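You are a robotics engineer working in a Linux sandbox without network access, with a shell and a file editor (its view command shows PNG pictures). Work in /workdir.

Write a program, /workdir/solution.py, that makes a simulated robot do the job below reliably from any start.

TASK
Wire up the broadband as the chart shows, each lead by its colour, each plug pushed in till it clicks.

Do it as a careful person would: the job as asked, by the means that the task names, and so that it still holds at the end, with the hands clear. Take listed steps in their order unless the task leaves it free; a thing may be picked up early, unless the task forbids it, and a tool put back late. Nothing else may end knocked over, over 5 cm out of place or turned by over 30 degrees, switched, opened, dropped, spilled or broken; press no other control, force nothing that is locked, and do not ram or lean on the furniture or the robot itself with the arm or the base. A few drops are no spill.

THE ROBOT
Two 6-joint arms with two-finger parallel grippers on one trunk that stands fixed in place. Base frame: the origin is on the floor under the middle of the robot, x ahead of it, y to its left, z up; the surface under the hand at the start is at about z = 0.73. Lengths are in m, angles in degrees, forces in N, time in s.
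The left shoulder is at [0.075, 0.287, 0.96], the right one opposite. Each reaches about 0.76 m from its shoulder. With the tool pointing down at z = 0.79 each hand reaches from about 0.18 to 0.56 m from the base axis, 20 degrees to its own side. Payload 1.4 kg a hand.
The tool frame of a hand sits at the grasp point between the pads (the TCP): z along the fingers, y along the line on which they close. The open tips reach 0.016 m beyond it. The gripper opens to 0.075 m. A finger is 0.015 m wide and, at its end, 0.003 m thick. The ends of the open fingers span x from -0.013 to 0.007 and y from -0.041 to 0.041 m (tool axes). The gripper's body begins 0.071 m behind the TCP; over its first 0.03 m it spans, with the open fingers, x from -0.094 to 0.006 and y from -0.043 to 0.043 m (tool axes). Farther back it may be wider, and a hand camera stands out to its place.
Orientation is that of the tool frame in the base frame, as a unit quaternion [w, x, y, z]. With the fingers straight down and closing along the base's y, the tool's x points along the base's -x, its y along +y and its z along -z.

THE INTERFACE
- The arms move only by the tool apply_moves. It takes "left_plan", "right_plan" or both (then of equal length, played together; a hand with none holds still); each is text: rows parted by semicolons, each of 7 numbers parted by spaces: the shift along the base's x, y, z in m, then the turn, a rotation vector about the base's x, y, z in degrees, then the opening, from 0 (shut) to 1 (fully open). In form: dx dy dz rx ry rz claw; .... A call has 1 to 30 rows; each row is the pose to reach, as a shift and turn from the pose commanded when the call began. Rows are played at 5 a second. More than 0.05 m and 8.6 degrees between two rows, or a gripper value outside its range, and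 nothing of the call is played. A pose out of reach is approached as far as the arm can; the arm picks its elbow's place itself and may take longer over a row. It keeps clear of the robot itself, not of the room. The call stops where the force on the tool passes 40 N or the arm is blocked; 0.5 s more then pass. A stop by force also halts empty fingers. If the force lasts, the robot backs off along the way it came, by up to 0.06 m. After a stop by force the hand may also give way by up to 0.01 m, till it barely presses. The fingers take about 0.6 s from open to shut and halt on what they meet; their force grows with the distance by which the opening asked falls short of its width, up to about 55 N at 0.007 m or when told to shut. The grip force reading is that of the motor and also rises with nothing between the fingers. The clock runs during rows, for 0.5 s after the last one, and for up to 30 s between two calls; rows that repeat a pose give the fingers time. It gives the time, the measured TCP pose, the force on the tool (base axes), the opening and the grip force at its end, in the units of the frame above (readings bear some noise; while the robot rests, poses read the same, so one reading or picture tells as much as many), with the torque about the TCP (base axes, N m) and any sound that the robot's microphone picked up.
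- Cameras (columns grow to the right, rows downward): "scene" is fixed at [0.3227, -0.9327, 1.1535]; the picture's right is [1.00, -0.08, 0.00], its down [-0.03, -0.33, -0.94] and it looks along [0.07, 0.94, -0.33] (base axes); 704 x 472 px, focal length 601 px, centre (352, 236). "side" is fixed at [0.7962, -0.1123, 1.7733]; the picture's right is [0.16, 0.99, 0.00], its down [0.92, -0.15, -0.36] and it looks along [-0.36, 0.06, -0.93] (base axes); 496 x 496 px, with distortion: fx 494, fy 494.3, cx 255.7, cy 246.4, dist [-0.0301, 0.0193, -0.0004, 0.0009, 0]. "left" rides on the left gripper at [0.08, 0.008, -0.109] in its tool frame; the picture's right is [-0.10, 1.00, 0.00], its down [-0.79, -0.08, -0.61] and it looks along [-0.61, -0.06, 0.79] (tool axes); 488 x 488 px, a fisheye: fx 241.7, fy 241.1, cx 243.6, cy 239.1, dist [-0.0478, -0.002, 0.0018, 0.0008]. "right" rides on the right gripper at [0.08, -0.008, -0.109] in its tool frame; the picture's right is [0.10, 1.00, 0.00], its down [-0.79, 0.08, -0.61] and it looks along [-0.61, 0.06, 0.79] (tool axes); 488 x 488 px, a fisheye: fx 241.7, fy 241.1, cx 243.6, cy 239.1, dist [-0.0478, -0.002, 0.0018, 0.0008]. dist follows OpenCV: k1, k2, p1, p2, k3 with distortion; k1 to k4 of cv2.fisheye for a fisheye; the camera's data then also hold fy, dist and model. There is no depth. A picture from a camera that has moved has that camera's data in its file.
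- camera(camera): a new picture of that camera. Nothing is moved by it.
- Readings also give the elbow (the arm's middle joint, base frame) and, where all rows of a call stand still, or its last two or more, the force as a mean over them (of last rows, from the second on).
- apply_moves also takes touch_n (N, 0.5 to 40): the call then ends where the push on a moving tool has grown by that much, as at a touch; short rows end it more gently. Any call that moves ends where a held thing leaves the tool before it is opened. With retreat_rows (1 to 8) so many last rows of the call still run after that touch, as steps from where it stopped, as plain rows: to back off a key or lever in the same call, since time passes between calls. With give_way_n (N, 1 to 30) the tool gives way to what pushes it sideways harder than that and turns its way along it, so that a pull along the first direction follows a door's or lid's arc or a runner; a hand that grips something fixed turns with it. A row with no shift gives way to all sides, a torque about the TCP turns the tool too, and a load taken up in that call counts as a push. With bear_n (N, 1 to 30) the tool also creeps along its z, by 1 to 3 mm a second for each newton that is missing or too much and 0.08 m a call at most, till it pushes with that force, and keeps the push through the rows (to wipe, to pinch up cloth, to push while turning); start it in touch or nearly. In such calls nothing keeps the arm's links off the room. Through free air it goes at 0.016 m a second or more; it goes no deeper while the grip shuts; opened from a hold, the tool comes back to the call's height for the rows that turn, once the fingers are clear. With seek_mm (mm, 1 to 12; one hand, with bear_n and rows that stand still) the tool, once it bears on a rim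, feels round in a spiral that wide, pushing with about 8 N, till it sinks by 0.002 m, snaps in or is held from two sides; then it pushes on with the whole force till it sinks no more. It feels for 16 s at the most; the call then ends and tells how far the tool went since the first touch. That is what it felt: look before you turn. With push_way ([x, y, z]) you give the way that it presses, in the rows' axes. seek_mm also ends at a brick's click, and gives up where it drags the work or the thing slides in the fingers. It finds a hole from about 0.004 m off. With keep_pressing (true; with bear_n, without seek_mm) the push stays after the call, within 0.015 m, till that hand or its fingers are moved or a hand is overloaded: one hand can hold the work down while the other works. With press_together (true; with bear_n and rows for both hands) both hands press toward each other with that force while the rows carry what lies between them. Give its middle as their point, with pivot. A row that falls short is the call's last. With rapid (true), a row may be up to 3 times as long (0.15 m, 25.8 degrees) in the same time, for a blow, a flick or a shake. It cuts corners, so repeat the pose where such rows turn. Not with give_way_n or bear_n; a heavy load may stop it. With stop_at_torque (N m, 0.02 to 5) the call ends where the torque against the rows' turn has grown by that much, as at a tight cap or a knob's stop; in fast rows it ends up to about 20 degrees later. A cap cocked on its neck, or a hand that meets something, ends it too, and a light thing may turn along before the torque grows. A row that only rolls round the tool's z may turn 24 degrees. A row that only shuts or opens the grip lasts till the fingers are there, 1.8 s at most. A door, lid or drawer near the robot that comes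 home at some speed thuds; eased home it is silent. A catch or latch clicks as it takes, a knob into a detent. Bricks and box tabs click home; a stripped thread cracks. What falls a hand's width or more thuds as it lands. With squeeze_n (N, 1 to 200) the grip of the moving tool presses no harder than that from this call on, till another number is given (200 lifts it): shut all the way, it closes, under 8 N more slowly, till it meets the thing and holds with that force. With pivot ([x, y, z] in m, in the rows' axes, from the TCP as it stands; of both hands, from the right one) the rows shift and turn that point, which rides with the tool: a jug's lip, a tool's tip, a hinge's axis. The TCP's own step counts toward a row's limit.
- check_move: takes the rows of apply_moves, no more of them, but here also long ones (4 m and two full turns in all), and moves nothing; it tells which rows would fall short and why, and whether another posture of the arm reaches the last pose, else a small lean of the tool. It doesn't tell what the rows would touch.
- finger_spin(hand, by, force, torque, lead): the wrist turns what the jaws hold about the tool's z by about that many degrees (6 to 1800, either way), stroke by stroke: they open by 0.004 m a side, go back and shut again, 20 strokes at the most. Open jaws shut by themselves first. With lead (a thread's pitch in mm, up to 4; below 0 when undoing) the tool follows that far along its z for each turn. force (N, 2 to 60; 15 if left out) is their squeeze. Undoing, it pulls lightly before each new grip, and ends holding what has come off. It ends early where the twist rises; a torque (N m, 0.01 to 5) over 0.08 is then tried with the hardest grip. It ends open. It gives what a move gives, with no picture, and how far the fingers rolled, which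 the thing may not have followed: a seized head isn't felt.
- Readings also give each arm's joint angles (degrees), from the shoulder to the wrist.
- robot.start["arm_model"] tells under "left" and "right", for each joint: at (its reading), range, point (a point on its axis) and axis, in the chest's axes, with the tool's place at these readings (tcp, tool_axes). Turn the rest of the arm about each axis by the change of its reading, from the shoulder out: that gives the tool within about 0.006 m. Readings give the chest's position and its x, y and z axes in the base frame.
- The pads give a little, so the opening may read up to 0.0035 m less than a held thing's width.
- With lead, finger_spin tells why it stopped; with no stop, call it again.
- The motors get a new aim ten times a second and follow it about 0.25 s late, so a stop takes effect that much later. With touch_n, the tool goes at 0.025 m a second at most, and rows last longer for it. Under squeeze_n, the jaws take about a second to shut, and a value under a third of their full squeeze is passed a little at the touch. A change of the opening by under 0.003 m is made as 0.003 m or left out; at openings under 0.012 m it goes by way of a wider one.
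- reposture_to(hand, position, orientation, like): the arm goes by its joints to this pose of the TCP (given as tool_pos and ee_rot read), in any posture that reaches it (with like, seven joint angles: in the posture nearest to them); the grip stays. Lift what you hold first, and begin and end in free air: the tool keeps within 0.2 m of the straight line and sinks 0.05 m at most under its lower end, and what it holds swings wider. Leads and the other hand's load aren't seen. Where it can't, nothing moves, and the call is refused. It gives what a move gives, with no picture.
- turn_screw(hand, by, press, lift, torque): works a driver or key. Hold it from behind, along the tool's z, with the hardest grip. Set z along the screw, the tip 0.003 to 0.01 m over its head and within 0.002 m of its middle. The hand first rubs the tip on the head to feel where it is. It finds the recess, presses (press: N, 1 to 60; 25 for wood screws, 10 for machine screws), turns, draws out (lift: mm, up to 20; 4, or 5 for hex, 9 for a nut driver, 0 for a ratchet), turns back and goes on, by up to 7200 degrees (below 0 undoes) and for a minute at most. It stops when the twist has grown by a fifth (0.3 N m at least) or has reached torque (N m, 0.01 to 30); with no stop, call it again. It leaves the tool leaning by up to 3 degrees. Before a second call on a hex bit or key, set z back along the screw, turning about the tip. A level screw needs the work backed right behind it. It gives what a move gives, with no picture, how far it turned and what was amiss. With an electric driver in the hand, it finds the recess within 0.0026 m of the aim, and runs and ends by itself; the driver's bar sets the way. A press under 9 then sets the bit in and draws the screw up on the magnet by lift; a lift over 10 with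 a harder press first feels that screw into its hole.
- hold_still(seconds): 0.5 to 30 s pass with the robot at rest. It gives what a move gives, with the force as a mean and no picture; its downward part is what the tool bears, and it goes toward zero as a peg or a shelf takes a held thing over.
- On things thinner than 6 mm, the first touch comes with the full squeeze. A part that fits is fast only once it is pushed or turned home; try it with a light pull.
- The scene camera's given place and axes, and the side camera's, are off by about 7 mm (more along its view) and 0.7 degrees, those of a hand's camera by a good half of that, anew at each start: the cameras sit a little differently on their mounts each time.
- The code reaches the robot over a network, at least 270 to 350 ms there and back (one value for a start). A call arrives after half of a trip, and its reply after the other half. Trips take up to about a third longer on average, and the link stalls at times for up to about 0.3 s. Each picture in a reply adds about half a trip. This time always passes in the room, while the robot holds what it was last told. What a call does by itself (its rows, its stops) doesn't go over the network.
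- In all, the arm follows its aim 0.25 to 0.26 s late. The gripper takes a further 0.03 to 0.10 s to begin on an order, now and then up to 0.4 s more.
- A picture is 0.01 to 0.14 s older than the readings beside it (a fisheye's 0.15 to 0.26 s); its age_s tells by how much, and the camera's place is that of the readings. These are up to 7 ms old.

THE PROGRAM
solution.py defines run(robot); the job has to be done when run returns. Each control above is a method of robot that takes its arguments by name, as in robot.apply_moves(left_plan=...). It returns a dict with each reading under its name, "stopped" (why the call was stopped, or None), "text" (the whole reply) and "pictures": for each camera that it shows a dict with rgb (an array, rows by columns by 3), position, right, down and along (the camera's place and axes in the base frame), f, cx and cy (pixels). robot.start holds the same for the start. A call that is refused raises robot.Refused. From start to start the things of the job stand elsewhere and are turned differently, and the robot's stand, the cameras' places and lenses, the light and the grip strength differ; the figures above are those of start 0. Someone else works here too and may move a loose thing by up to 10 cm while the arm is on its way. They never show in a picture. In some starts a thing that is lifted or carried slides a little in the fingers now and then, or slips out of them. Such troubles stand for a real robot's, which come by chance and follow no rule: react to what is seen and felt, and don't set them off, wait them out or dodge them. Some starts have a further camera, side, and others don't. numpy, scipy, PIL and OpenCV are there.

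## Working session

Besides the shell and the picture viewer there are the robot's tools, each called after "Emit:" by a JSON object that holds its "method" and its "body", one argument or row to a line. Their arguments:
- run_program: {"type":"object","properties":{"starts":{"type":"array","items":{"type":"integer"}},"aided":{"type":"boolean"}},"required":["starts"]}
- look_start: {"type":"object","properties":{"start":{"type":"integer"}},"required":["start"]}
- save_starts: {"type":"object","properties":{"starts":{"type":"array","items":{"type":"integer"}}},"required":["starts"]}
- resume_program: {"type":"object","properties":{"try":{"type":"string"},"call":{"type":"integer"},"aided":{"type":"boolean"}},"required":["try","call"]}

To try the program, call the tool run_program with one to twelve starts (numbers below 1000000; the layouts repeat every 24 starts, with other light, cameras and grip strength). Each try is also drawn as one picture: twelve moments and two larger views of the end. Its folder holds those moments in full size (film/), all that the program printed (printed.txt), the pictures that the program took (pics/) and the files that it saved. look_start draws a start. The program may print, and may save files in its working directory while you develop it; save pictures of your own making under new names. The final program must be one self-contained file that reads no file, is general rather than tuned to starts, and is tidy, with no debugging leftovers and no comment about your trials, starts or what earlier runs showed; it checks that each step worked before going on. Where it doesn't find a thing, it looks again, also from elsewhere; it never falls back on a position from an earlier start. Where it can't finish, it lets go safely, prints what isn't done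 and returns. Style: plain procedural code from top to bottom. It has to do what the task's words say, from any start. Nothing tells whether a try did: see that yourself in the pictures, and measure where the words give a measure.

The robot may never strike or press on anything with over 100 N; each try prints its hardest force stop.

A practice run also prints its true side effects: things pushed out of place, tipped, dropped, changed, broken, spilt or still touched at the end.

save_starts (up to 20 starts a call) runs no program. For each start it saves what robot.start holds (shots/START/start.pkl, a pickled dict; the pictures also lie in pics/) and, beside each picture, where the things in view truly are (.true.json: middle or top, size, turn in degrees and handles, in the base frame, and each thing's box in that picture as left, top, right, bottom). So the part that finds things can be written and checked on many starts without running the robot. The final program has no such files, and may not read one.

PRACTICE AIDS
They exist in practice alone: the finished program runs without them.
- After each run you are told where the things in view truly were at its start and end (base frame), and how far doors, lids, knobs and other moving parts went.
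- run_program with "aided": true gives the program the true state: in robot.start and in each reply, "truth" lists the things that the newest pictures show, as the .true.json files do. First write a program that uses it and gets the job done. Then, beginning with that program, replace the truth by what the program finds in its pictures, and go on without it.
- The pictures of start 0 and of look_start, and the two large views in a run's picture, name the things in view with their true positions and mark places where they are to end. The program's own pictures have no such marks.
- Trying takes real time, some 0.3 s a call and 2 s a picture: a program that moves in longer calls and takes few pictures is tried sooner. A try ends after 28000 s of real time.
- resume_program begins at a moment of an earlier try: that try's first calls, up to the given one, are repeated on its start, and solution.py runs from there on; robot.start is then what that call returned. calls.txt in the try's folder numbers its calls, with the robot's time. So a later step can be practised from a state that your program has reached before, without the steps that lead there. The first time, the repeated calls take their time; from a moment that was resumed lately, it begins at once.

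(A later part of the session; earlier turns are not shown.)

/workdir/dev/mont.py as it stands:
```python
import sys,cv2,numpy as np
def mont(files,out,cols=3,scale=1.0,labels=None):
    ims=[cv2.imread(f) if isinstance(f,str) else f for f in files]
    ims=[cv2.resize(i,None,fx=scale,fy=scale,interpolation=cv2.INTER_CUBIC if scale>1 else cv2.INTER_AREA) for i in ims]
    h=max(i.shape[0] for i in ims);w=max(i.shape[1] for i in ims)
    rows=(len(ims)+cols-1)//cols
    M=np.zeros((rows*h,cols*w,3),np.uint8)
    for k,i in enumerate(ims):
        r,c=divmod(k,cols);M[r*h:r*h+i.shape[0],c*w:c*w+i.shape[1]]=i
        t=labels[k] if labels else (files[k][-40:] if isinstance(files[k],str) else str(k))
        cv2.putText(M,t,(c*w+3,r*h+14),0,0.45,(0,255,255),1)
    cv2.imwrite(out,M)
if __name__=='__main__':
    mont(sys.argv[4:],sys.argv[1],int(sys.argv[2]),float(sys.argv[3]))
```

View /workdir/view/a.png

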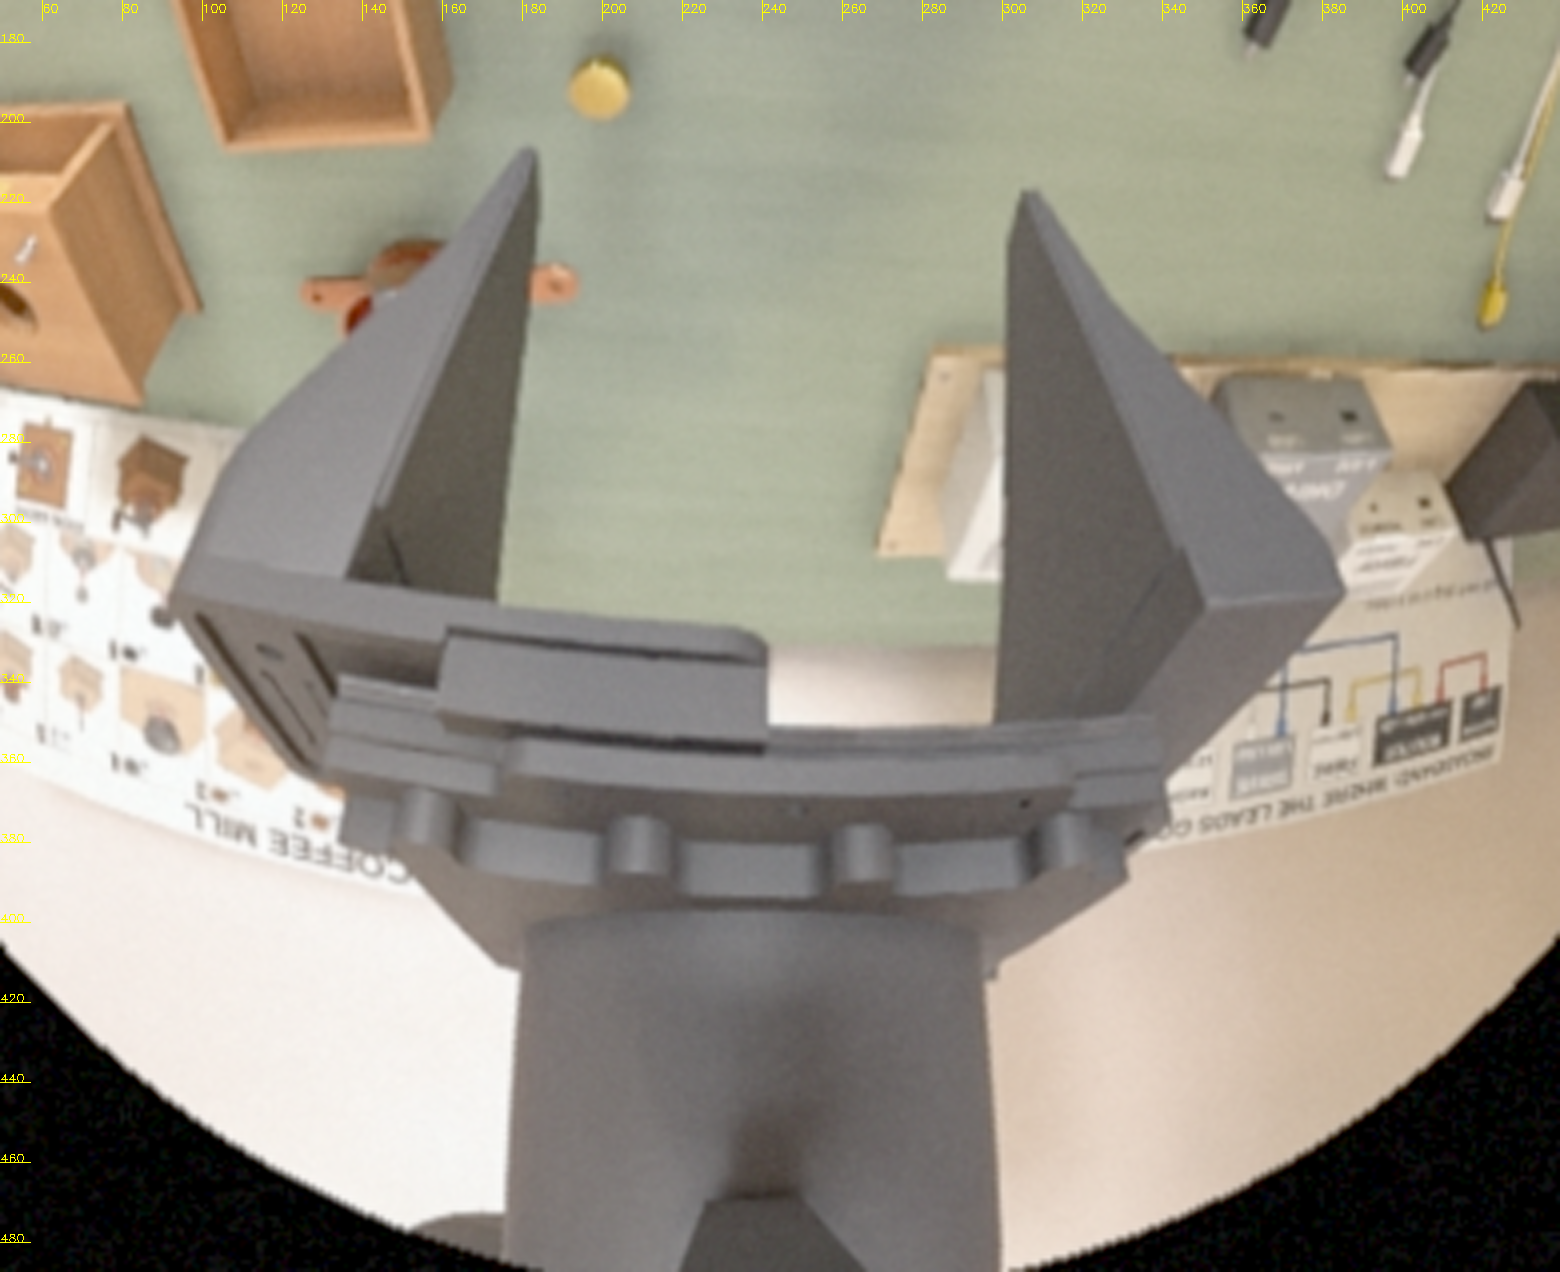

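Emit:
{"method": "run_program", "body": {
  "starts": [1,7,10,11,12,19],
  "aided": true
}}

```text
start 1: the program ran to its end; ended at 81 s after 59 calls; force stops 0; side effects: none; picture: runs/006_start1/film.png
truly, at the start (base frame, m): yellow lead middle [0.351, -0.116, 0.732]; yellow plug middle [0.423, -0.005, 0.736], turned -54.0 degrees; yellow plug middle [0.479, -0.083, 0.736], turned -54.0 degrees; blue lead middle [0.321, 0.086, 0.732]; blue plug middle [0.436, 0.151, 0.736], turned -82.0 degrees; blue plug middle [0.45, 0.056, 0.736], turned -82.0 degrees; black lead middle [0.337, -0.332, 0.733]; black plug middle [0.449, -0.27, 0.736], turned -85.0 degrees; black plug middle [0.466, -0.366, 0.736], turned -85.0 degrees; red lead middle [0.32, 0.262, 0.732]; red plug middle [0.449, 0.29, 0.736], turned -99.0 degrees; red plug middle [0.433, 0.195, 0.736], turned -99.0 degrees; white lead middle [0.361, -0.282, 0.732]; white plug middle [0.482, -0.232, 0.735], turned -89.0 degrees; white plug middle [0.482, -0.328, 0.734], turned -89.0 degrees
truly, at the end (base frame, m): yellow lead middle [0.351, -0.116, 0.732]; yellow plug middle [0.423, -0.005, 0.736], turned -54.0 degrees; yellow plug middle [0.479, -0.083, 0.736], turned -54.0 degrees; blue lead middle [0.321, 0.086, 0.732]; blue plug middle [0.436, 0.151, 0.736], turned -82.0 degrees; blue plug middle [0.45, 0.056, 0.736], turned -82.0 degrees; black lead middle [0.337, -0.332, 0.733]; black plug middle [0.449, -0.27, 0.736], turned -85.0 degrees; black plug middle [0.466, -0.366, 0.736], turned -85.0 degrees; red lead middle [0.32, 0.262, 0.732]; red plug middle [0.449, 0.29, 0.736], turned -99.0 degrees; red plug middle [0.433, 0.195, 0.736], turned -99.0 degrees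; white lead middle [0.361, -0.282, 0.732]; white plug middle [0.482, -0.232, 0.735], turned -89.0 degrees; white plug middle [0.482, -0.328, 0.734], turned -89.0 degrees; wiring chart middle [0.844, -0.08, 0.837], turned -90.0 degrees
.4, 0.1, 0.2] w 0.0148 0.0 None {}
left cmd [0.45 0.12 0.86] err [ 0.   1.6 -2.8] [ 0.2  0.5 -0.2] F [-0.7, 1.1, 0.0] w 0.0378 0.1 None {}
left cmd [0.48 0.12 0.79] err [-0.2  0.1  1.4] [ 0.1  0.  -0.1] F [-0.8, 0.7, 1.5] w 0.0148 0.0 None {}
left cmd [ 0.45 -0.02  0.86] err [ 0.6 -2.1  3.1] [-0.3 -0.1 -0.3] F [-0.6, -0.2, -0.5] w 0.0378 0.1 None {}
left cmd [ 0.48 -0.02  0.79] err [-1.9 -1.3  3. ] [0.3 0.  0.2] F [-1.2, 1.5, 0.0] w 0.0148 0.0 None {}
left cmd [0.36 0.25 0.93] err [-0.4  1.7 -3.9] [ 0.4  0.  -0.1] F [0.7, 0.3, 0.5] w 0.0749 0.2 None {}
right cmd [ 0.33 -0.23  0.82] err [-0.7 -1.1  1.4] [ 0.  -0.3  0. ] F [-2.7, -1.7, -0.2] w 0.0749 0.1 None {}
right cmd [ 0.33 -0.23  0.82] err [-0.5 -1.1  1.5] [ 0.  -0.3  0. ] F [0.3, -0.7, 0.2] w 0.0749 0.0 None {}
right cmd [ 0.33 -0.23  0.82] err [-0.9 -1.1  1.4] [ 0.1 -0.2 -0.1] F [-0.4, -1.1, 0.6] w 0.0449 0.0 None {}
right cmd [ 0.33 -0.23  0.82] err [-0.9 -1.1  1.4] [ 0.1 -0.2 -0.1] F [-1.0, -1.1, 0.4] w 0.0449 0.1 None {}
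right cmd [ 0.33 -0.23  0.82] err [-0.8 -0.8  0.6] [ 0.1 -0.3  0. ] F [0.0, 0.3, 0.6] w 0.0148 0.1 None {}
right cmd [ 0.33 -0.23  0.82] err [-0.8 -0.8  0.6] [ 0.1 -0.3  0. ] F [0.6, -0.7, 0.1] w 0.0148 0.2 None {}
right cmd [ 0.33 -0.23  0.82] err [-0.4 -1.1  0.6] [ 0.1 -0.5 -0.1] F [0.1, -0.5, 1.1] w 0.0 38.7 None {}
right cmd [ 0.33 -0.23  0.82] err [-0.4 -1.1  0.5] [ 0.1 -0.5 -0.1] F [0.8, 0.0, -0.3] w 0.0 38.4 None {}
right cmd [ 0.42 -0.18  0.9 ] err [-2.7 -0.7 -0.9] [-0.2  0.8 -0.1] F [0.2, 0.1, -0.3] w 0.0749 0.1 None {}
right cmd [ 0.45 -0.35  0.86] err [-1.   0.9 -1. ] [-0.   0.5 -0.3] F [-1.2, 0.9, 0.2] w 0.0378 0.2 None {}
right cmd [ 0.48 -0.35  0.79] err [-0.4 -0.3  0.7] [ 0.1 -0.1 -0.1] F [-1.7, -0.1, -0.4] w 0.0148 0.1 None {}
right cmd [ 0.45 -0.2   0.86] err [-1.5  1.1 -4.3] [0.2 0.3 0.1] F [2.8, 1.4, -1.6] w 0.0378 0.0 None {}
right cmd [ 0.48 -0.2   0.79] err [ 0.6  0.3 -0.6] [-0.1 -0.2  0.1] F [-1.4, -0.7, 0.3] w 0.0148 0.0 None {}
right cmd [ 0.45 -0.06  0.86] err [ 1.  -1.7  2.1] [ 0.3 -0.1  0.1] F [-1.7, -1.6, 0.3] w 0.0378 0.0 None {}
right cmd [ 0.48 -0.06  0.79] err [ 0.8 -1.5  1.9] [ 0.1  0.  -0.2] F [-1.6, -0.1, 0.7] w 0.0148 0.2 None {}
right cmd [ 0.36 -0.25  0.93] err [-0.9 -0.7 -2.7] [-0.1  0.4 -0.1] F [-0.5, 0.6, -2.5] w 0.0745 0.1 None {}
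left cmd [0.4  0.05 0.9 ] err [0.3 1.2 2.7] [ 0.2 -0.2 -0.1] F [-2.4, 1.4, -0.3] w 0.0152 0.2 None {}
right cmd [ 0.4  -0.08  0.88] err [-0.1 -2.5 -0.5] [-0.2  0.1 -0.4] F [-1.1, -0.5, 0.2] w 0.0745 0.1 None {}

start 7: the program ran to its end; ended at 83 s after 59 calls; force stops 0; side effects: none; picture: runs/006_start7/film.png
truly, at the start (base frame, m): yellow lead middle [0.347, 0.058, 0.732]; yellow plug middle [0.475, 0.091, 0.736], turned -98.0 degrees; yellow plug middle [0.463, -0.004, 0.736], turned -98.0 degrees; blue lead middle [0.327, 0.172, 0.732]; blue plug middle [0.43, 0.252, 0.736], turned -73.0 degrees; blue plug middle [0.458, 0.16, 0.736], turned -73.0 degrees; black lead middle [0.317, -0.354, 0.732]; black plug middle [0.39, -0.246, 0.736], turned -56.0 degrees; black plug middle [0.444, -0.326, 0.736], turned -56.0 degrees; red lead middle [0.355, 0.39, 0.732]; red plug middle [0.475, 0.444, 0.736], turned -87.0 degrees; red plug middle [0.48, 0.348, 0.736], turned -87.0 degrees; white lead middle [0.366, -0.182, 0.732]; white plug middle [0.477, -0.115, 0.735], turned -81.0 degrees; white plug middle [0.492, -0.21, 0.734], turned -81.0 degrees
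truly, at the end (base frame, m): yellow lead middle [0.347, 0.058, 0.732]; yellow plug middle [0.475, 0.091, 0.736], turned -98.0 degrees; yellow plug middle [0.463, -0.004, 0.736], turned -98.0 degrees; blue lead middle [0.327, 0.172, 0.732]; blue plug middle [0.43, 0.252, 0.736], turned -73.0 degrees; blue plug middle [0.458, 0.16, 0.736], turned -73.0 degrees; black lead middle [0.317, -0.354, 0.732]; black plug middle [0.39, -0.246, 0.736], turned -56.0 degrees; black plug middle [0.444, -0.326, 0.736], turned -56.0 degrees; red lead middle [0.355, 0.39, 0.732]; red plug middle [0.475, 0.444, 0.736], turned -87.0 degrees; red plug middle [0.48, 0.348, 0.736], turned -87.0 degrees; white lead middle [0.366, -0.182, 0.732]; white plug middle [0.477, -0.115, 0.735], turned -81.0 degrees; white plug middle [0.492, -0.21, 0.734], turned -81.0 degrees; wiring chart middle [0.844, 0.029, 0.837], turned -91.0 degrees
.4  0.1] F [-3.3, -0.3, 1.3] w 0.015 0.1 None {}
left cmd [0.45 0.12 0.86] err [ 0.8  1.  -4.6] [ 0.1  0.2 -0.2] F [1.2, -1.3, -1.6] w 0.0379 0.0 None {}
left cmd [0.48 0.12 0.79] err [ 0.1 -3.   2.8] [ 0.1  0.2 -0.1] F [-1.7, 1.5, 1.0] w 0.015 0.1 None {}
left cmd [ 0.45 -0.02  0.86] err [ 1.5 -4.   0.2] [-0.   0.1 -0.3] F [-0.2, 1.2, 1.1] w 0.0379 0.2 None {}
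left cmd [ 0.48 -0.02  0.79] err [-1.  -1.9  2.6] [ 0.1 -0.1  0.1] F [-2.2, 1.6, 0.6] w 0.015 0.1 None {}
left cmd [0.36 0.25 0.93] err [-2.5 -2.  -3. ] [0.3 0.2 0.4] F [0.8, 0.3, -1.0] w 0.0746 0.0 None {}
right cmd [ 0.33 -0.23  0.82] err [-0.6 -1.8  3.2] [ 0.  -0.3  0. ] F [0.3, 0.3, 0.7] w 0.075 0.1 None {}
right cmd [ 0.33 -0.23  0.82] err [-0.6 -1.8  3.2] [ 0.  -0.3  0. ] F [0.0, -0.1, -0.2] w 0.075 0.2 None {}
right cmd [ 0.33 -0.23  0.82] err [-0.7 -1.8  3. ] [ 0.  -0.3  0. ] F [0.1, -0.5, 0.0] w 0.0449 0.1 None {}
right cmd [ 0.33 -0.23  0.82] err [-0.7 -1.8  3. ] [ 0.  -0.3  0. ] F [1.7, -0.1, 0.6] w 0.0449 0.1 None {}
right cmd [ 0.33 -0.23  0.82] err [-0.8 -1.7  2.8] [ 0.  -0.3  0.1] F [0.0, -0.6, 0.8] w 0.015 0.1 None {}
right cmd [ 0.33 -0.23  0.82] err [-0.8 -1.7  2.8] [ 0.  -0.3  0.1] F [0.5, -0.6, -0.1] w 0.015 0.1 None {}
right cmd [ 0.33 -0.23  0.82] err [-1.5 -1.1  2.4] [-0.2  0.   0.1] F [-1.2, -0.3, 0.5] w 0.0 46.4 None {}
right cmd [ 0.33 -0.23  0.82] err [-1.4 -1.1  2.4] [-0.2  0.   0.1] F [-1.2, -0.4, -0.7] w 0.0 46.3 None {}
right cmd [ 0.42 -0.18  0.9 ] err [ 0.6 -1.2 -0.9] [-0.2  0.8  0.3] F [-0.6, 0.0, 0.0] w 0.075 0.2 None {}
right cmd [ 0.45 -0.35  0.86] err [-0.7  3.2 -0.1] [ 0.1  0.6 -0.2] F [-2.5, 0.5, 0.1] w 0.0379 0.1 None {}
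right cmd [ 0.48 -0.35  0.79] err [-1.9  0.6  0.5] [ 0.  -0.1 -0.1] F [-1.3, 0.0, 0.1] w 0.015 0.2 None {}
right cmd [ 0.45 -0.2   0.86] err [-0.5  0.3 -3.6] [ 0.   0.2 -0.1] F [-0.1, 0.6, -1.3] w 0.0379 0.1 None {}
right cmd [ 0.48 -0.2   0.79] err [-1.9 -0.1 -0.3] [-0.   0.2 -0.3] F [-5.1, -0.8, 1.9] w 0.015 0.1 None {}
right cmd [ 0.45 -0.06  0.86] err [0.2 1.2 1.1] [0.2 0.1 0.1] F [-2.3, -3.2, -0.1] w 0.0379 0.0 None {}
right cmd [ 0.48 -0.06  0.79] err [-0.8  0.8  0. ] [ 0.3  0.  -0. ] F [-3.0, -1.2, 0.7] w 0.015 0.1 None {}
right cmd [ 0.36 -0.25  0.93] err [ 0.4  0.5 -0.8] [ 0.   0.2 -0.1] F [1.9, 1.4, 0.1] w 0.075 0.0 None {}
left cmd [0.4  0.05 0.9 ] err [-1.   2.2  1.2] [ 0.2 -0.2 -0.2] F [-2.5, 1.6, -0.8] w 0.0155 0.0 None {}
right cmd [ 0.4  -0.08  0.88] err [-0.7 -1.2 -0.4] [-0.2  0.1 -0.3] F [0.4, 0.2, -0.7] w 0.075 0.0 None {}

start 10: the program ran to its end; ended at 83 s after 59 calls; force stops 0; side effects: none; picture: runs/006_start10/film.png
truly, at the start (base frame, m): yellow lead middle [0.362, 0.042, 0.732]; yellow plug middle [0.459, 0.124, 0.736], turned -66.0 degrees; yellow plug middle [0.498, 0.036, 0.736], turned -66.0 degrees; blue lead middle [0.335, 0.304, 0.733]; blue plug middle [0.458, 0.323, 0.737], turned -107.0 degrees; blue plug middle [0.45, 0.229, 0.736], turned -104.0 degrees; black lead middle [0.221, -0.156, 0.727]; black plug middle [0.34, -0.121, 0.737], turned -103.0 degrees; black plug middle [0.34, -0.219, 0.736], turned -98.0 degrees; red lead middle [0.354, 0.397, 0.733]; red plug middle [0.467, 0.465, 0.736], turned -79.0 degrees; red plug middle [0.483, 0.372, 0.736], turned -82.0 degrees; white lead middle [0.286, -0.061, 0.733]; white plug middle [0.414, -0.009, 0.735], turned -84.0 degrees;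 white plug middle [0.397, -0.107, 0.734], turned -87.0 degrees; thumb nut middle [0.33, -0.5, 0.741], turned -90.0 degrees
truly, at the end (base frame, m): yellow lead middle [0.362, 0.042, 0.732]; yellow plug middle [0.459, 0.124, 0.736], turned -66.0 degrees; yellow plug middle [0.498, 0.036, 0.736], turned -66.0 degrees; blue lead middle [0.335, 0.304, 0.733]; blue plug middle [0.458, 0.323, 0.737], turned -107.0 degrees; blue plug middle [0.45, 0.229, 0.736], turned -104.0 degrees; black lead middle [0.221, -0.156, 0.727]; black plug middle [0.34, -0.121, 0.737], turned -103.0 degrees; black plug middle [0.34, -0.219, 0.736], turned -98.0 degrees; red lead middle [0.354, 0.397, 0.733]; red plug middle [0.467, 0.465, 0.736], turned -79.0 degrees; red plug middle [0.483, 0.372, 0.736], turned -82.0 degrees; white lead middle [0.286, -0.061, 0.733]; white plug middle [0.414, -0.009, 0.735], turned -84.0 degrees; white plug middle [0.397, -0.107, 0.734], turned -87.0 degrees; thumb nut middle [0.4, -0.5, 0.741], turned -90.0 degrees
.1] F [-1.1, -1.6, 0.6] w 0.015 0.1 None {}
left cmd [0.45 0.12 0.86] err [ 0.   1.2 -0.5] [ 0.   0.2 -0.1] F [-3.8, 3.4, -0.6] w 0.0378 0.0 None {}
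left cmd [0.48 0.12 0.79] err [-0.1  1.4  1.5] [0.1 0.2 0. ] F [-1.7, 0.3, 1.3] w 0.015 0.1 None {}
left cmd [ 0.45 -0.02  0.86] err [ 1.5 -0.1  2.4] [-0.1 -0.1 -0. ] F [-2.1, 2.2, -0.3] w 0.0378 0.0 None {}
left cmd [ 0.48 -0.02  0.79] err [-0.6 -0.6  1.6] [-0.1 -0.2 -0. ] F [-2.3, 1.5, 0.7] w 0.015 0.0 None {}
left cmd [0.36 0.25 0.93] err [-0.6  0.6 -2.6] [0.2 0.  0.1] F [0.0, -0.7, -1.1] w 0.0749 0.1 None {}
right cmd [ 0.33 -0.23  0.82] err [ 1.3 -2.8  0.5] [ 0.  -0.2  0.1] F [-0.8, -0.2, 0.8] w 0.0749 0.0 None {}
right cmd [ 0.33 -0.23  0.82] err [ 1.3 -2.8  0.5] [ 0.  -0.2  0.1] F [0.1, -0.2, 1.0] w 0.0749 0.0 None {}
right cmd [ 0.33 -0.23  0.82] err [ 1.  -2.  -0.3] [ 0.  -0.2  0.1] F [-0.3, 0.3, 0.3] w 0.0451 0.0 None {}
right cmd [ 0.33 -0.23  0.82] err [ 1.  -2.  -0.3] [ 0.  -0.2  0.1] F [-0.3, -1.0, 0.1] w 0.0451 0.1 None {}
right cmd [ 0.33 -0.23  0.82] err [ 0.4 -2.1 -0.9] [ 0.  -0.2  0.2] F [0.7, 0.2, 0.5] w 0.015 0.0 None {}
right cmd [ 0.33 -0.23  0.82] err [ 0.4 -2.1 -0.9] [ 0.  -0.2  0.2] F [0.5, 0.0, 0.8] w 0.015 0.0 None {}
right cmd [ 0.33 -0.23  0.82] err [ 0.4 -2.  -0.9] [ 0.  -0.2  0.2] F [-1.3, -0.3, -0.7] w 0.0 39.0 None {}
right cmd [ 0.33 -0.23  0.82] err [ 0.5 -2.  -0.9] [ 0.  -0.2  0.2] F [-1.3, 0.1, 1.4] w 0.0 38.5 None {}
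right cmd [ 0.42 -0.18  0.9 ] err [-0.4 -2.3 -3.3] [-0.2  0.5  0.2] F [-3.6, -2.2, -1.2] w 0.0746 0.1 None {}
right cmd [ 0.45 -0.35  0.86] err [-0.4  0.3  0.3] [-0.1  0.1 -0.1] F [-1.5, 1.0, 0.4] w 0.0378 0.0 None {}
right cmd [ 0.48 -0.35  0.79] err [-1.2 -0.1  1.1] [0.  0.2 0. ] F [-1.5, 0.3, 0.3] w 0.0147 0.1 None {}
right cmd [ 0.45 -0.2   0.86] err [-2.   0.1 -2.8] [0.1 0.5 0.4] F [0.2, -0.2, -0.7] w 0.0378 0.0 None {}
right cmd [ 0.48 -0.2   0.79] err [-1.1 -1.   0.8] [-0.3  0.2 -0.3] F [1.4, 3.0, 0.0] w 0.0147 0.0 None {}
right cmd [ 0.45 -0.06  0.86] err [1.1 0.4 1.5] [ 0.2 -0.4  0.1] F [-1.3, -0.6, -0.2] w 0.0378 0.0 None {}
right cmd [ 0.48 -0.06  0.79] err [-2.1 -0.8  1.7] [-0.4 -0.1  0. ] F [-3.2, -1.9, 1.7] w 0.0147 0.1 None {}
right cmd [ 0.36 -0.25  0.93] err [-0.8  1.5 -3.5] [-0.5  0.1 -0. ] F [1.7, 0.0, -0.3] w 0.0749 0.1 None {}
left cmd [0.4  0.05 0.9 ] err [-0.1 -0.5  1. ] [-0.1 -0.5 -0.1] F [2.1, -0.7, -0.6] w 0.0154 0.1 None {}
right cmd [ 0.4  -0.08  0.88] err [-1.9 -2.1 -0.5] [-0.4  0.3 -0.3] F [-1.2, -0.7, -0.3] w 0.0749 0.1 None {}

start 11: the program ran to its end; ended at 81 s after 59 calls; force stops 0; side effects: none; picture: runs/006_start11/film.png
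truly, at the start (base frame, m): yellow lead middle [0.358, -0.002, 0.732]; yellow plug middle [0.488, 0.022, 0.736], turned -101.0 degrees; yellow plug middle [0.47, -0.072, 0.736], turned -101.0 degrees; blue lead middle [0.348, 0.16, 0.732]; blue plug middle [0.475, 0.194, 0.736], turned -96.0 degrees; blue plug middle [0.465, 0.099, 0.736], turned -96.0 degrees; black lead middle [0.393, -0.421, 0.732]; black plug middle [0.504, -0.352, 0.736], turned -80.0 degrees; black plug middle [0.521, -0.447, 0.736], turned -80.0 degrees; red lead middle [0.321, 0.374, 0.732]; red plug middle [0.453, 0.372, 0.736], turned -112.0 degrees; red plug middle [0.417, 0.283, 0.736], turned -112.0 degrees; white lead middle [0.295, -0.146, 0.732]; white plug middle [0.424, -0.13, 0.735], turned -104.0 degrees; white plug middle [0.399, -0.222, 0.734], turned -104.0 degrees
truly, at the end (base frame, m): yellow lead middle [0.358, -0.002, 0.732]; yellow plug middle [0.488, 0.022, 0.736], turned -101.0 degrees; yellow plug middle [0.47, -0.072, 0.736], turned -101.0 degrees; blue lead middle [0.348, 0.16, 0.732]; blue plug middle [0.475, 0.194, 0.736], turned -96.0 degrees; blue plug middle [0.465, 0.099, 0.736], turned -96.0 degrees; black lead middle [0.393, -0.421, 0.732]; black plug middle [0.504, -0.352, 0.736], turned -80.0 degrees; black plug middle [0.521, -0.447, 0.736], turned -80.0 degrees; red lead middle [0.321, 0.374, 0.732]; red plug middle [0.453, 0.372, 0.736], turned -112.0 degrees; red plug middle [0.417, 0.283, 0.736], turned -112.0 degrees; white lead middle [0.295, -0.146, 0.732]; white plug middle [0.424, -0.13, 0.735], turned -104.0 degrees; white plug middle [0.399, -0.222, 0.734], turned -104.0 degrees; wiring chart middle [0.844, -0.036, 0.837], turned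 -90.0 degrees
0.2, -0.9, 1.3] w 0.0153 0.2 None {}
left cmd [0.45 0.12 0.86] err [-4.2  0.  -5.1] [ 0.3  0.4 -0. ] F [-0.7, -0.6, -0.8] w 0.0374 0.1 None {}
left cmd [0.48 0.12 0.79] err [-3.5 -1.1  1.1] [ 0.2 -0.1  0.1] F [-1.3, 1.1, 0.9] w 0.0153 0.0 None {}
left cmd [ 0.45 -0.02  0.86] err [-2.1  0.   2.2] [ 0.  -0.2 -0.1] F [-1.4, 1.6, -0.2] w 0.0374 0.1 None {}
left cmd [ 0.48 -0.02  0.79] err [-1.7 -0.4  1.4] [ 0.1 -0.2  0. ] F [-2.0, 1.1, 1.3] w 0.0153 0.0 None {}
left cmd [0.36 0.25 0.93] err [-0.7 -0.7  0.5] [0.3 0.2 0. ] F [1.2, -0.2, -1.0] w 0.075 0.0 None {}
right cmd [ 0.33 -0.23  0.82] err [ 0.1 -1.4  4.6] [-0.1 -0.3 -0.1] F [0.1, 0.1, 1.6] w 0.075 0.0 None {}
right cmd [ 0.33 -0.23  0.82] err [ 0.  -1.4  4.6] [-0.1 -0.3 -0.1] F [0.7, 0.0, 1.7] w 0.075 0.1 None {}
right cmd [ 0.33 -0.23  0.82] err [-0.6 -1.3  3.2] [-0.1  0.  -0.1] F [-0.4, -0.5, 0.4] w 0.0449 0.0 None {}
right cmd [ 0.33 -0.23  0.82] err [-0.6 -1.2  3.2] [-0.1  0.  -0.1] F [0.1, 0.1, -0.3] w 0.0449 0.1 None {}
right cmd [ 0.33 -0.23  0.82] err [-0.6 -1.   3.2] [-0.1  0.  -0.1] F [-0.3, -0.8, -0.6] w 0.0149 0.0 None {}
right cmd [ 0.33 -0.23  0.82] err [-0.6 -1.   3.2] [-0.1  0.  -0.1] F [0.0, -0.8, -0.5] w 0.0149 0.0 None {}
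right cmd [ 0.33 -0.23  0.82] err [-0.6 -1.1  3.2] [-0.1  0.  -0.1] F [0.1, -0.9, 0.4] w 0.0 41.8 None {}
right cmd [ 0.33 -0.23  0.82] err [-0.6 -1.1  3.2] [-0.1  0.  -0.1] F [1.2, -0.2, 0.4] w 0.0 42.3 None {}
right cmd [ 0.42 -0.18  0.9 ] err [-0.3 -1.1 -1.3] [ 0.1  0.2 -0.2] F [5.2, 1.6, 0.0] w 0.0748 0.0 None {}
right cmd [ 0.45 -0.35  0.86] err [-1.3  1.1 -1.1] [-0.1  0.4 -0.4] F [-1.5, 0.3, 0.3] w 0.0378 0.1 None {}
right cmd [ 0.48 -0.35  0.79] err [-2.5 -0.2  0. ] [ 0.1  0.3 -0.2] F [-1.7, -0.4, 0.9] w 0.0147 0.1 None {}
right cmd [ 0.45 -0.2   0.86] err [ 0.7 -0.5 -0.5] [0.1 0.4 0. ] F [0.0, 0.0, -0.9] w 0.0378 0.1 None {}
right cmd [ 0.48 -0.2   0.79] err [-0.2  3.1  0.1] [-0.1  0.  -0. ] F [-1.0, -0.6, 0.7] w 0.0147 0.0 None {}
right cmd [ 0.45 -0.06  0.86] err [-1.2  0.1  1. ] [ 0.3 -0.2  0.2] F [-1.7, -0.4, -0.4] w 0.0378 0.1 None {}
right cmd [ 0.48 -0.06  0.79] err [-3.5 -1.5 -0.1] [-0.   0.2 -0.3] F [-1.7, -0.8, 0.9] w 0.0147 0.0 None {}
right cmd [ 0.36 -0.25  0.93] err [-2.6  0.4 -2.4] [-0.3  0.2 -0. ] F [-0.3, 1.4, 0.1] w 0.075 0.2 None {}
left cmd [0.4  0.05 0.9 ] err [-0.6 -0.3  1.4] [ 0.  -0.2  0. ] F [-4.0, 3.3, -0.6] w 0.0153 0.1 None {}
right cmd [ 0.4  -0.08  0.88] err [ 0.3 -2.1 -1.6] [-0.1  0.4 -0.4] F [-1.0, -0.7, 0.2] w 0.075 0.0 None {}

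start 12: the program ran to its end; ended at 84 s after 59 calls; force stops 0; side effects: none; picture: runs/006_start12/film.png
truly, at the start (base frame, m): yellow lead middle [0.372, -0.096, 0.733]; yellow plug middle [0.493, -0.052, 0.736], turned -91.0 degrees; yellow plug middle [0.492, -0.148, 0.736], turned -91.0 degrees; blue lead middle [0.3, 0.038, 0.732]; blue plug middle [0.431, 0.023, 0.736], turned -118.0 degrees; blue plug middle [0.386, -0.062, 0.736], turned -118.0 degrees; black lead middle [0.296, -0.362, 0.732]; black plug middle [0.423, -0.365, 0.736], turned -109.0 degrees; black plug middle [0.391, -0.455, 0.736], turned -116.0 degrees; red lead middle [0.329, 0.271, 0.732]; red plug middle [0.459, 0.252, 0.736], turned -120.0 degrees; red plug middle [0.412, 0.169, 0.736], turned -120.0 degrees; white lead middle [0.316, -0.246, 0.732]; white plug middle [0.443, -0.226, 0.735], turned -98.0 degrees; white plug middle [0.424, -0.319, 0.734], turned -107.0 degrees; thumb nut middle [0.33, -0.65, 0.741], turned -90.0 degrees
truly, at the end (base frame, m): yellow lead middle [0.372, -0.096, 0.733]; yellow plug middle [0.493, -0.052, 0.736], turned -91.0 degrees; yellow plug middle [0.492, -0.148, 0.736], turned -91.0 degrees; blue lead middle [0.3, 0.038, 0.732]; blue plug middle [0.431, 0.023, 0.736], turned -118.0 degrees; blue plug middle [0.386, -0.062, 0.736], turned -118.0 degrees; black lead middle [0.296, -0.362, 0.732]; black plug middle [0.423, -0.365, 0.736], turned -109.0 degrees; black plug middle [0.391, -0.455, 0.736], turned -116.0 degrees; red lead middle [0.329, 0.271, 0.732]; red plug middle [0.459, 0.252, 0.736], turned -120.0 degrees; red plug middle [0.412, 0.169, 0.736], turned -120.0 degrees; white lead middle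 [0.316, -0.246, 0.732]; white plug middle [0.443, -0.226, 0.735], turned -98.0 degrees; white plug middle [0.424, -0.319, 0.734], turned -107.0 degrees
3.3, -0.7, 2.2] w 0.015 0.1 None {}
left cmd [0.45 0.12 0.86] err [-1.3  0.7 -1.2] [ 0.1  0.4 -0.1] F [0.1, 0.2, -1.1] w 0.0381 0.0 None {}
left cmd [0.48 0.12 0.79] err [-1.5 -0.2 -0.4] [ 0.1 -0.1  0. ] F [-1.7, 0.5, 0.0] w 0.015 0.0 None {}
left cmd [ 0.45 -0.02  0.86] err [-1.7 -0.3  1.1] [-0.2 -0.2 -0.2] F [-3.0, 4.1, -2.2] w 0.0381 0.1 None {}
left cmd [ 0.48 -0.02  0.79] err [-3.   0.6  0.6] [-0.1 -0.2 -0. ] F [-2.0, 0.5, 0.4] w 0.015 0.0 None {}
left cmd [0.36 0.25 0.93] err [-2.4 -0.5 -1.9] [0.1 0.  0.4] F [1.3, 0.6, -0.3] w 0.0749 0.0 None {}
right cmd [ 0.33 -0.23  0.82] err [-0.1 -1.4  2.5] [-0.5 -0.3  0.1] F [0.4, -0.9, 0.1] w 0.0749 0.1 None {}
right cmd [ 0.33 -0.23  0.82] err [-0.1 -1.6  2.4] [-0.5 -0.3  0.1] F [0.6, 0.3, 0.5] w 0.0749 0.2 None {}
right cmd [ 0.33 -0.23  0.82] err [-0.6 -0.8  2.2] [ 0.1 -0.2  0. ] F [-0.8, -0.2, 0.5] w 0.0451 0.0 None {}
right cmd [ 0.33 -0.23  0.82] err [-0.7 -0.8  2.2] [ 0.1 -0.2  0. ] F [-0.4, -0.2, -0.1] w 0.0451 0.0 None {}
right cmd [ 0.33 -0.23  0.82] err [-1.3 -1.1  1.3] [ 0.  -0.2  0.1] F [-0.1, -0.4, -0.6] w 0.015 0.2 None {}
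right cmd [ 0.33 -0.23  0.82] err [-1.3 -1.1  1.3] [ 0.  -0.2  0.1] F [0.2, -0.3, 1.4] w 0.015 0.1 None {}
right cmd [ 0.33 -0.23  0.82] err [-1.  -1.1  1.2] [ 0.  -0.2  0. ] F [0.4, 0.4, -0.1] w 0.0 43.0 None {}
right cmd [ 0.33 -0.23  0.82] err [-1.  -1.1  1.2] [ 0.  -0.2  0. ] F [-0.2, -0.3, 0.4] w 0.0 42.8 None {}
right cmd [ 0.42 -0.18  0.9 ] err [-0.8  0.7 -2.4] [-0.3  0.8 -0.1] F [-1.0, -0.1, -0.3] w 0.0749 0.1 None {}
right cmd [ 0.45 -0.35  0.86] err [-2.4  1.6 -1.3] [-0.4  0.   0. ] F [-1.0, 0.3, 0.1] w 0.0381 0.1 None {}
right cmd [ 0.48 -0.35  0.79] err [-2.3  1.7  0.2] [-0.   0.2  0.1] F [-1.1, 0.2, 0.2] w 0.015 0.1 None {}
right cmd [ 0.45 -0.2   0.86] err [ 0.4 -0.8 -0.9] [-0.   0.4  0.1] F [4.4, 0.0, -1.1] w 0.0381 0.1 None {}
right cmd [ 0.48 -0.2   0.79] err [-2.6 -0.9 -0.1] [-0.2  0.2 -0.1] F [-4.6, 0.0, 1.9] w 0.015 0.0 None {}
right cmd [ 0.45 -0.06  0.86] err [ 2.4 -0.2  2.2] [ 0.2 -0.2  0.2] F [3.8, 2.4, 0.2] w 0.0381 0.1 None {}
right cmd [ 0.48 -0.06  0.79] err [-0.4  0.6 -1.4] [-0.1  0.1 -0. ] F [-1.0, -0.6, -0.5] w 0.015 0.1 None {}
right cmd [ 0.36 -0.25  0.93] err [ 0.  -1.4 -2.6] [-0.2 -0.1 -0.2] F [-0.7, 0.2, -0.7] w 0.0749 0.1 None {}
left cmd [0.4  0.05 0.9 ] err [ 0.9 -0.1  0.9] [ 0.  -0.2  0.1] F [-2.2, 1.2, -0.1] w 0.0147 0.0 None {}
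right cmd [ 0.4  -0.08  0.88] err [-1.1 -2.2  1.5] [-0.  -0.1 -0.4] F [-0.8, -0.4, 0.5] w 0.0749 0.1 None {}

start 19: the program ran to its end; ended at 82 s after 59 calls; force stops 0; side effects: none; picture: runs/006_start19/film.png
truly, at the start (base frame, m): yellow lead middle [0.313, -0.08, 0.732]; yellow plug middle [0.44, -0.046, 0.736], turned -96.0 degrees; yellow plug middle [0.43, -0.141, 0.736], turned -96.0 degrees; blue lead middle [0.216, -0.059, 0.732]; blue plug middle [0.316, 0.026, 0.736], turned -71.0 degrees; blue plug middle [0.348, -0.064, 0.736], turned -71.0 degrees; black lead middle [0.31, -0.46, 0.732]; black plug middle [0.421, -0.391, 0.736], turned -80.0 degrees; black plug middle [0.438, -0.485, 0.736], turned -80.0 degrees; red lead middle [0.287, 0.132, 0.732]; red plug middle [0.4, 0.201, 0.736], turned -80.0 degrees; red plug middle [0.416, 0.106, 0.736], turned -80.0 degrees; white lead middle [0.339, -0.225, 0.732]; white plug middle [0.463, -0.185, 0.735], turned -93.0 degrees; white plug middle [0.456, -0.28, 0.734], turned -93.0 degrees
truly, at the end (base frame, m): yellow lead middle [0.313, -0.08, 0.732]; yellow plug middle [0.44, -0.046, 0.736], turned -96.0 degrees; yellow plug middle [0.43, -0.141, 0.736], turned -96.0 degrees; blue lead middle [0.216, -0.059, 0.732]; blue plug middle [0.316, 0.026, 0.736], turned -71.0 degrees; blue plug middle [0.348, -0.064, 0.736], turned -71.0 degrees; black lead middle [0.31, -0.46, 0.732]; black plug middle [0.421, -0.391, 0.736], turned -80.0 degrees; black plug middle [0.438, -0.485, 0.736], turned -80.0 degrees; red lead middle [0.287, 0.132, 0.732]; red plug middle [0.4, 0.201, 0.736], turned -80.0 degrees; red plug middle [0.416, 0.106, 0.736], turned -80.0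 degrees; white lead middle [0.339, -0.225, 0.732]; white plug middle [0.463, -0.185, 0.735], turned -93.0 degrees; white plug middle [0.456, -0.28, 0.734], turned -93.0 degrees; wiring chart middle [0.799, -0.192, 0.837], turned -90.0 degrees
.2  0. ] F [-0.6, 0.0, -0.1] w 0.015 0.1 None {}
left cmd [0.45 0.12 0.86] err [ 0.1  1.2 -3.3] [ 0.   0.2 -0.1] F [-0.4, 0.9, -0.7] w 0.038 0.0 None {}
left cmd [0.48 0.12 0.79] err [-2.2  0.6 -0.2] [0.  0.  0.4] F [-1.8, 0.6, 1.3] w 0.015 0.0 None {}
left cmd [ 0.45 -0.02  0.86] err [ 0.4 -0.1  2.1] [-0.4  0.   0.1] F [-1.2, 2.0, 0.4] w 0.038 0.1 None {}
left cmd [ 0.48 -0.02  0.79] err [0.4 0.5 2. ] [-0.1 -0.1  0.2] F [-1.4, 1.2, 0.8] w 0.015 0.2 None {}
left cmd [0.36 0.25 0.93] err [ 0.8  0.  -2.1] [ 0.2  0.4 -0.1] F [1.0, -1.2, -0.5] w 0.075 0.0 None {}
right cmd [ 0.33 -0.23  0.82] err [ 1.2 -1.   1.4] [-0.1 -0.5  0. ] F [0.5, -0.1, 1.3] w 0.075 0.0 None {}
right cmd [ 0.33 -0.23  0.82] err [ 1.1 -1.   1.4] [-0.1 -0.5  0. ] F [0.8, -0.9, 1.0] w 0.075 0.1 None {}
right cmd [ 0.33 -0.23  0.82] err [ 0.4 -1.5 -0.3] [-0.2  0.   0. ] F [-1.7, -0.8, 1.0] w 0.0451 0.1 None {}
right cmd [ 0.33 -0.23  0.82] err [ 0.5 -1.4 -0.3] [-0.2  0.   0. ] F [-0.8, -0.2, -0.3] w 0.0451 0.0 None {}
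right cmd [ 0.33 -0.23  0.82] err [ 0.2 -1.  -0.4] [-0.2  0.   0. ] F [0.7, -0.2, 0.2] w 0.015 0.1 None {}
right cmd [ 0.33 -0.23  0.82] err [ 0.2 -1.  -0.4] [-0.2  0.   0. ] F [0.2, -0.1, -0.6] w 0.015 0.0 None {}
right cmd [ 0.33 -0.23  0.82] err [ 0.  -0.7 -0.1] [-0.3  0.   0. ] F [-0.7, -0.6, 0.0] w 0.0 44.9 None {}
right cmd [ 0.33 -0.23  0.82] err [ 0.  -0.6 -0.1] [-0.3  0.   0. ] F [0.0, -1.0, 0.0] w 0.0 45.3 None {}
right cmd [ 0.42 -0.18  0.9 ] err [-1.  -0.8 -2.2] [-0.2  0.6  0.2] F [-0.2, -0.8, 0.1] w 0.075 0.1 None {}
right cmd [ 0.45 -0.35  0.86] err [-0.9 -1.   0.7] [-0.4 -0.1 -0.2] F [-1.1, 0.3, 0.2] w 0.038 0.0 None {}
right cmd [ 0.48 -0.35  0.79] err [-1.3 -0.6  1.2] [ 0.1  0.  -0.2] F [-2.5, 0.2, 0.6] w 0.015 0.0 None {}
right cmd [ 0.45 -0.2   0.86] err [-0.6 -1.  -2.1] [ 0.1  0.4 -0.1] F [4.3, 1.7, -1.0] w 0.038 0.0 None {}
right cmd [ 0.48 -0.2   0.79] err [-2.1  1.5  1.5] [ 0.  -0.2 -0.1] F [-2.1, -0.8, 0.5] w 0.015 0.1 None {}
right cmd [ 0.45 -0.06  0.86] err [-0.8  0.4  0.6] [ 0.4 -0.2 -0. ] F [-1.3, -1.4, 0.1] w 0.038 0.1 None {}
right cmd [ 0.48 -0.06  0.79] err [-3.4 -2.4  0.9] [-0.3 -0.4 -0.1] F [-1.5, 0.1, -0.1] w 0.015 0.1 None {}
right cmd [ 0.36 -0.25  0.93] err [-1.1 -0.2 -2.8] [-0.4  0.1  0.2] F [0.9, 1.1, -0.5] w 0.075 0.2 None {}
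left cmd [0.4  0.05 0.9 ] err [ 2.9 -0.1  1.5] [-0.1 -0.3 -0.1] F [-2.0, 1.8, -0.6] w 0.0145 0.2 None {}
right cmd [ 0.4  -0.08  0.88] err [ 0.1 -0.5 -0.1] [-0.   0.1 -0.5] F [-2.1, -0.8, 0.4] w 0.075 0.0 None {}
```

```bash
cd /workdir; sed -n 28,36p runs/005_start4/printed.txt; python - <<'E'
import sys;sys.path.insert(0,'dev')
from camlib import *
from mont import mont
L=pickle.load(open('runs/005_start4/log.pkl','rb'))
for i in range(26,32): print(L[i]['r']['left_joint angles'])
print([k for k in L[29]['r']]); print(L[28]['r']['text'][-300:])
ims=[]
for s in (10,1):
    L=pickle.load(open(f'runs/006_start{s}/log.pkl','rb'))
    for i in ((0,2,3,22) if s==10 else (11,13,14,22)):
        ims.append((255*(L[i]['pic']['rgb'][...,::-1]/255.)**0.6).astype('u1'))
mont(ims,'view/a.png',4,1)
E
```

```text
left cmd [ 0.46 -0.06  0.83] err [-0.2 -0.9  0.1] [-0.   0.  -0.5] F [0.6, -0.5, 1.8] w 0.075 0.0 None {}
left cmd [ 0.52 -0.06  0.79] err [ 0.9 -1.   1.4] [ 0.  -0.1 -0.1] F [0.3, 0.1, -0.2] w 0.075 0.0 None {}
left cmd [ 0.51 -0.06  0.8 ] err [-1.  -0.4 -3. ] [0.1 0.4 0.1] F [5.8, -6.3, -1.5] w 0.075 0.1 None {}
left cmd [ 0.52 -0.06  0.82] err [ -9.6   5.6 -16.3] [  1.1  -1.3 -11.7] F [3.6, -2.6, -0.9] w 0.075 0.0 None {}
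left cmd [ 0.58 -0.06  0.85] err [-11.1   4.1 -19.5] [  3.   -1.1 -11.4] F [-0.4, -0.8, -1.3] w 0.075 0.0 None {}
left cmd [ 0.62 -0.06  0.81] err [-6.6 -0.5 -4.2] [  2.5  -2.8 -11.1] F [-4.2, 2.4, 1.6] w 0.075 0.0 None {}
left cmd [ 0.5  -0.06  0.85] err [ -4.8   0.  -10.5] [  2.   -2.8 -11.8] F [0.3, 0.1, 0.6] w 0.075 0.0 None {}
left cmd [ 0.48 -0.06  0.93] err [-5.1  0.1 -9.8] [  4.3  -2.6 -10.6] F [0.6, 0.4, -1.2] w 0.075 0.1 None {}
left cmd [0.3  0.29 0.98] err [-3.   3.6 -8.8] [ -3.9  -2.8 -10.5] F [-0.1, -0.2, 0.8] w 0.075 0.0 None {}
[43.0, 61.0, 0.0, 60.8, 26.5, 116.1, 35.3]
[40.8, 57.3, 0.0, 65.4, 24.4, 101.6, 17.4]
[41.0, 78.4, 0.0, 18.6, 65.5, 110.3, 45.9]
[38.9, 66.1, 0.0, 42.9, 34.5, 109.8, 19.8]
[37.2, 75.8, 0.0, 32.7, 27.7, 110.7, 16.5]
[49.4, 33.5, 0.0, 89.8, 7.5, 124.1, 20.5]
['stopped', 'text', 'time_s', 'left_tool_pos', 'left_ee_rot', 'left_contact_force', 'left_torque', 'left_grip_width', 'left_grip_force', 'left_joint angles', 'left_elbow', 'right_tool_pos', 'right_ee_rot', 'right_contact_force', 'right_torque', 'right_grip_width', 'right_grip_force', 'right_joint angles', 'right_elbow', "left joints allow a turn about the tool's z of", 'chest position', 'chest axes']
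idth: 0.075
right_grip_force: 0.2
right_joint angles: [-11.3, -5.7, 0.0, 109.2, 66.7, 88.3, -11.2]
right_elbow: [0.0541, -0.299, 1.2231]
left joints allow a turn about the tool's z of: [0.0, 0.0]
chest position: [0.0001, 0.0001, 0.9601]
chest axes: [[1.0, 0.0, 0.0], [0.0, 1.0, 0.0], [0.0, 0.0, 1.0]]
```

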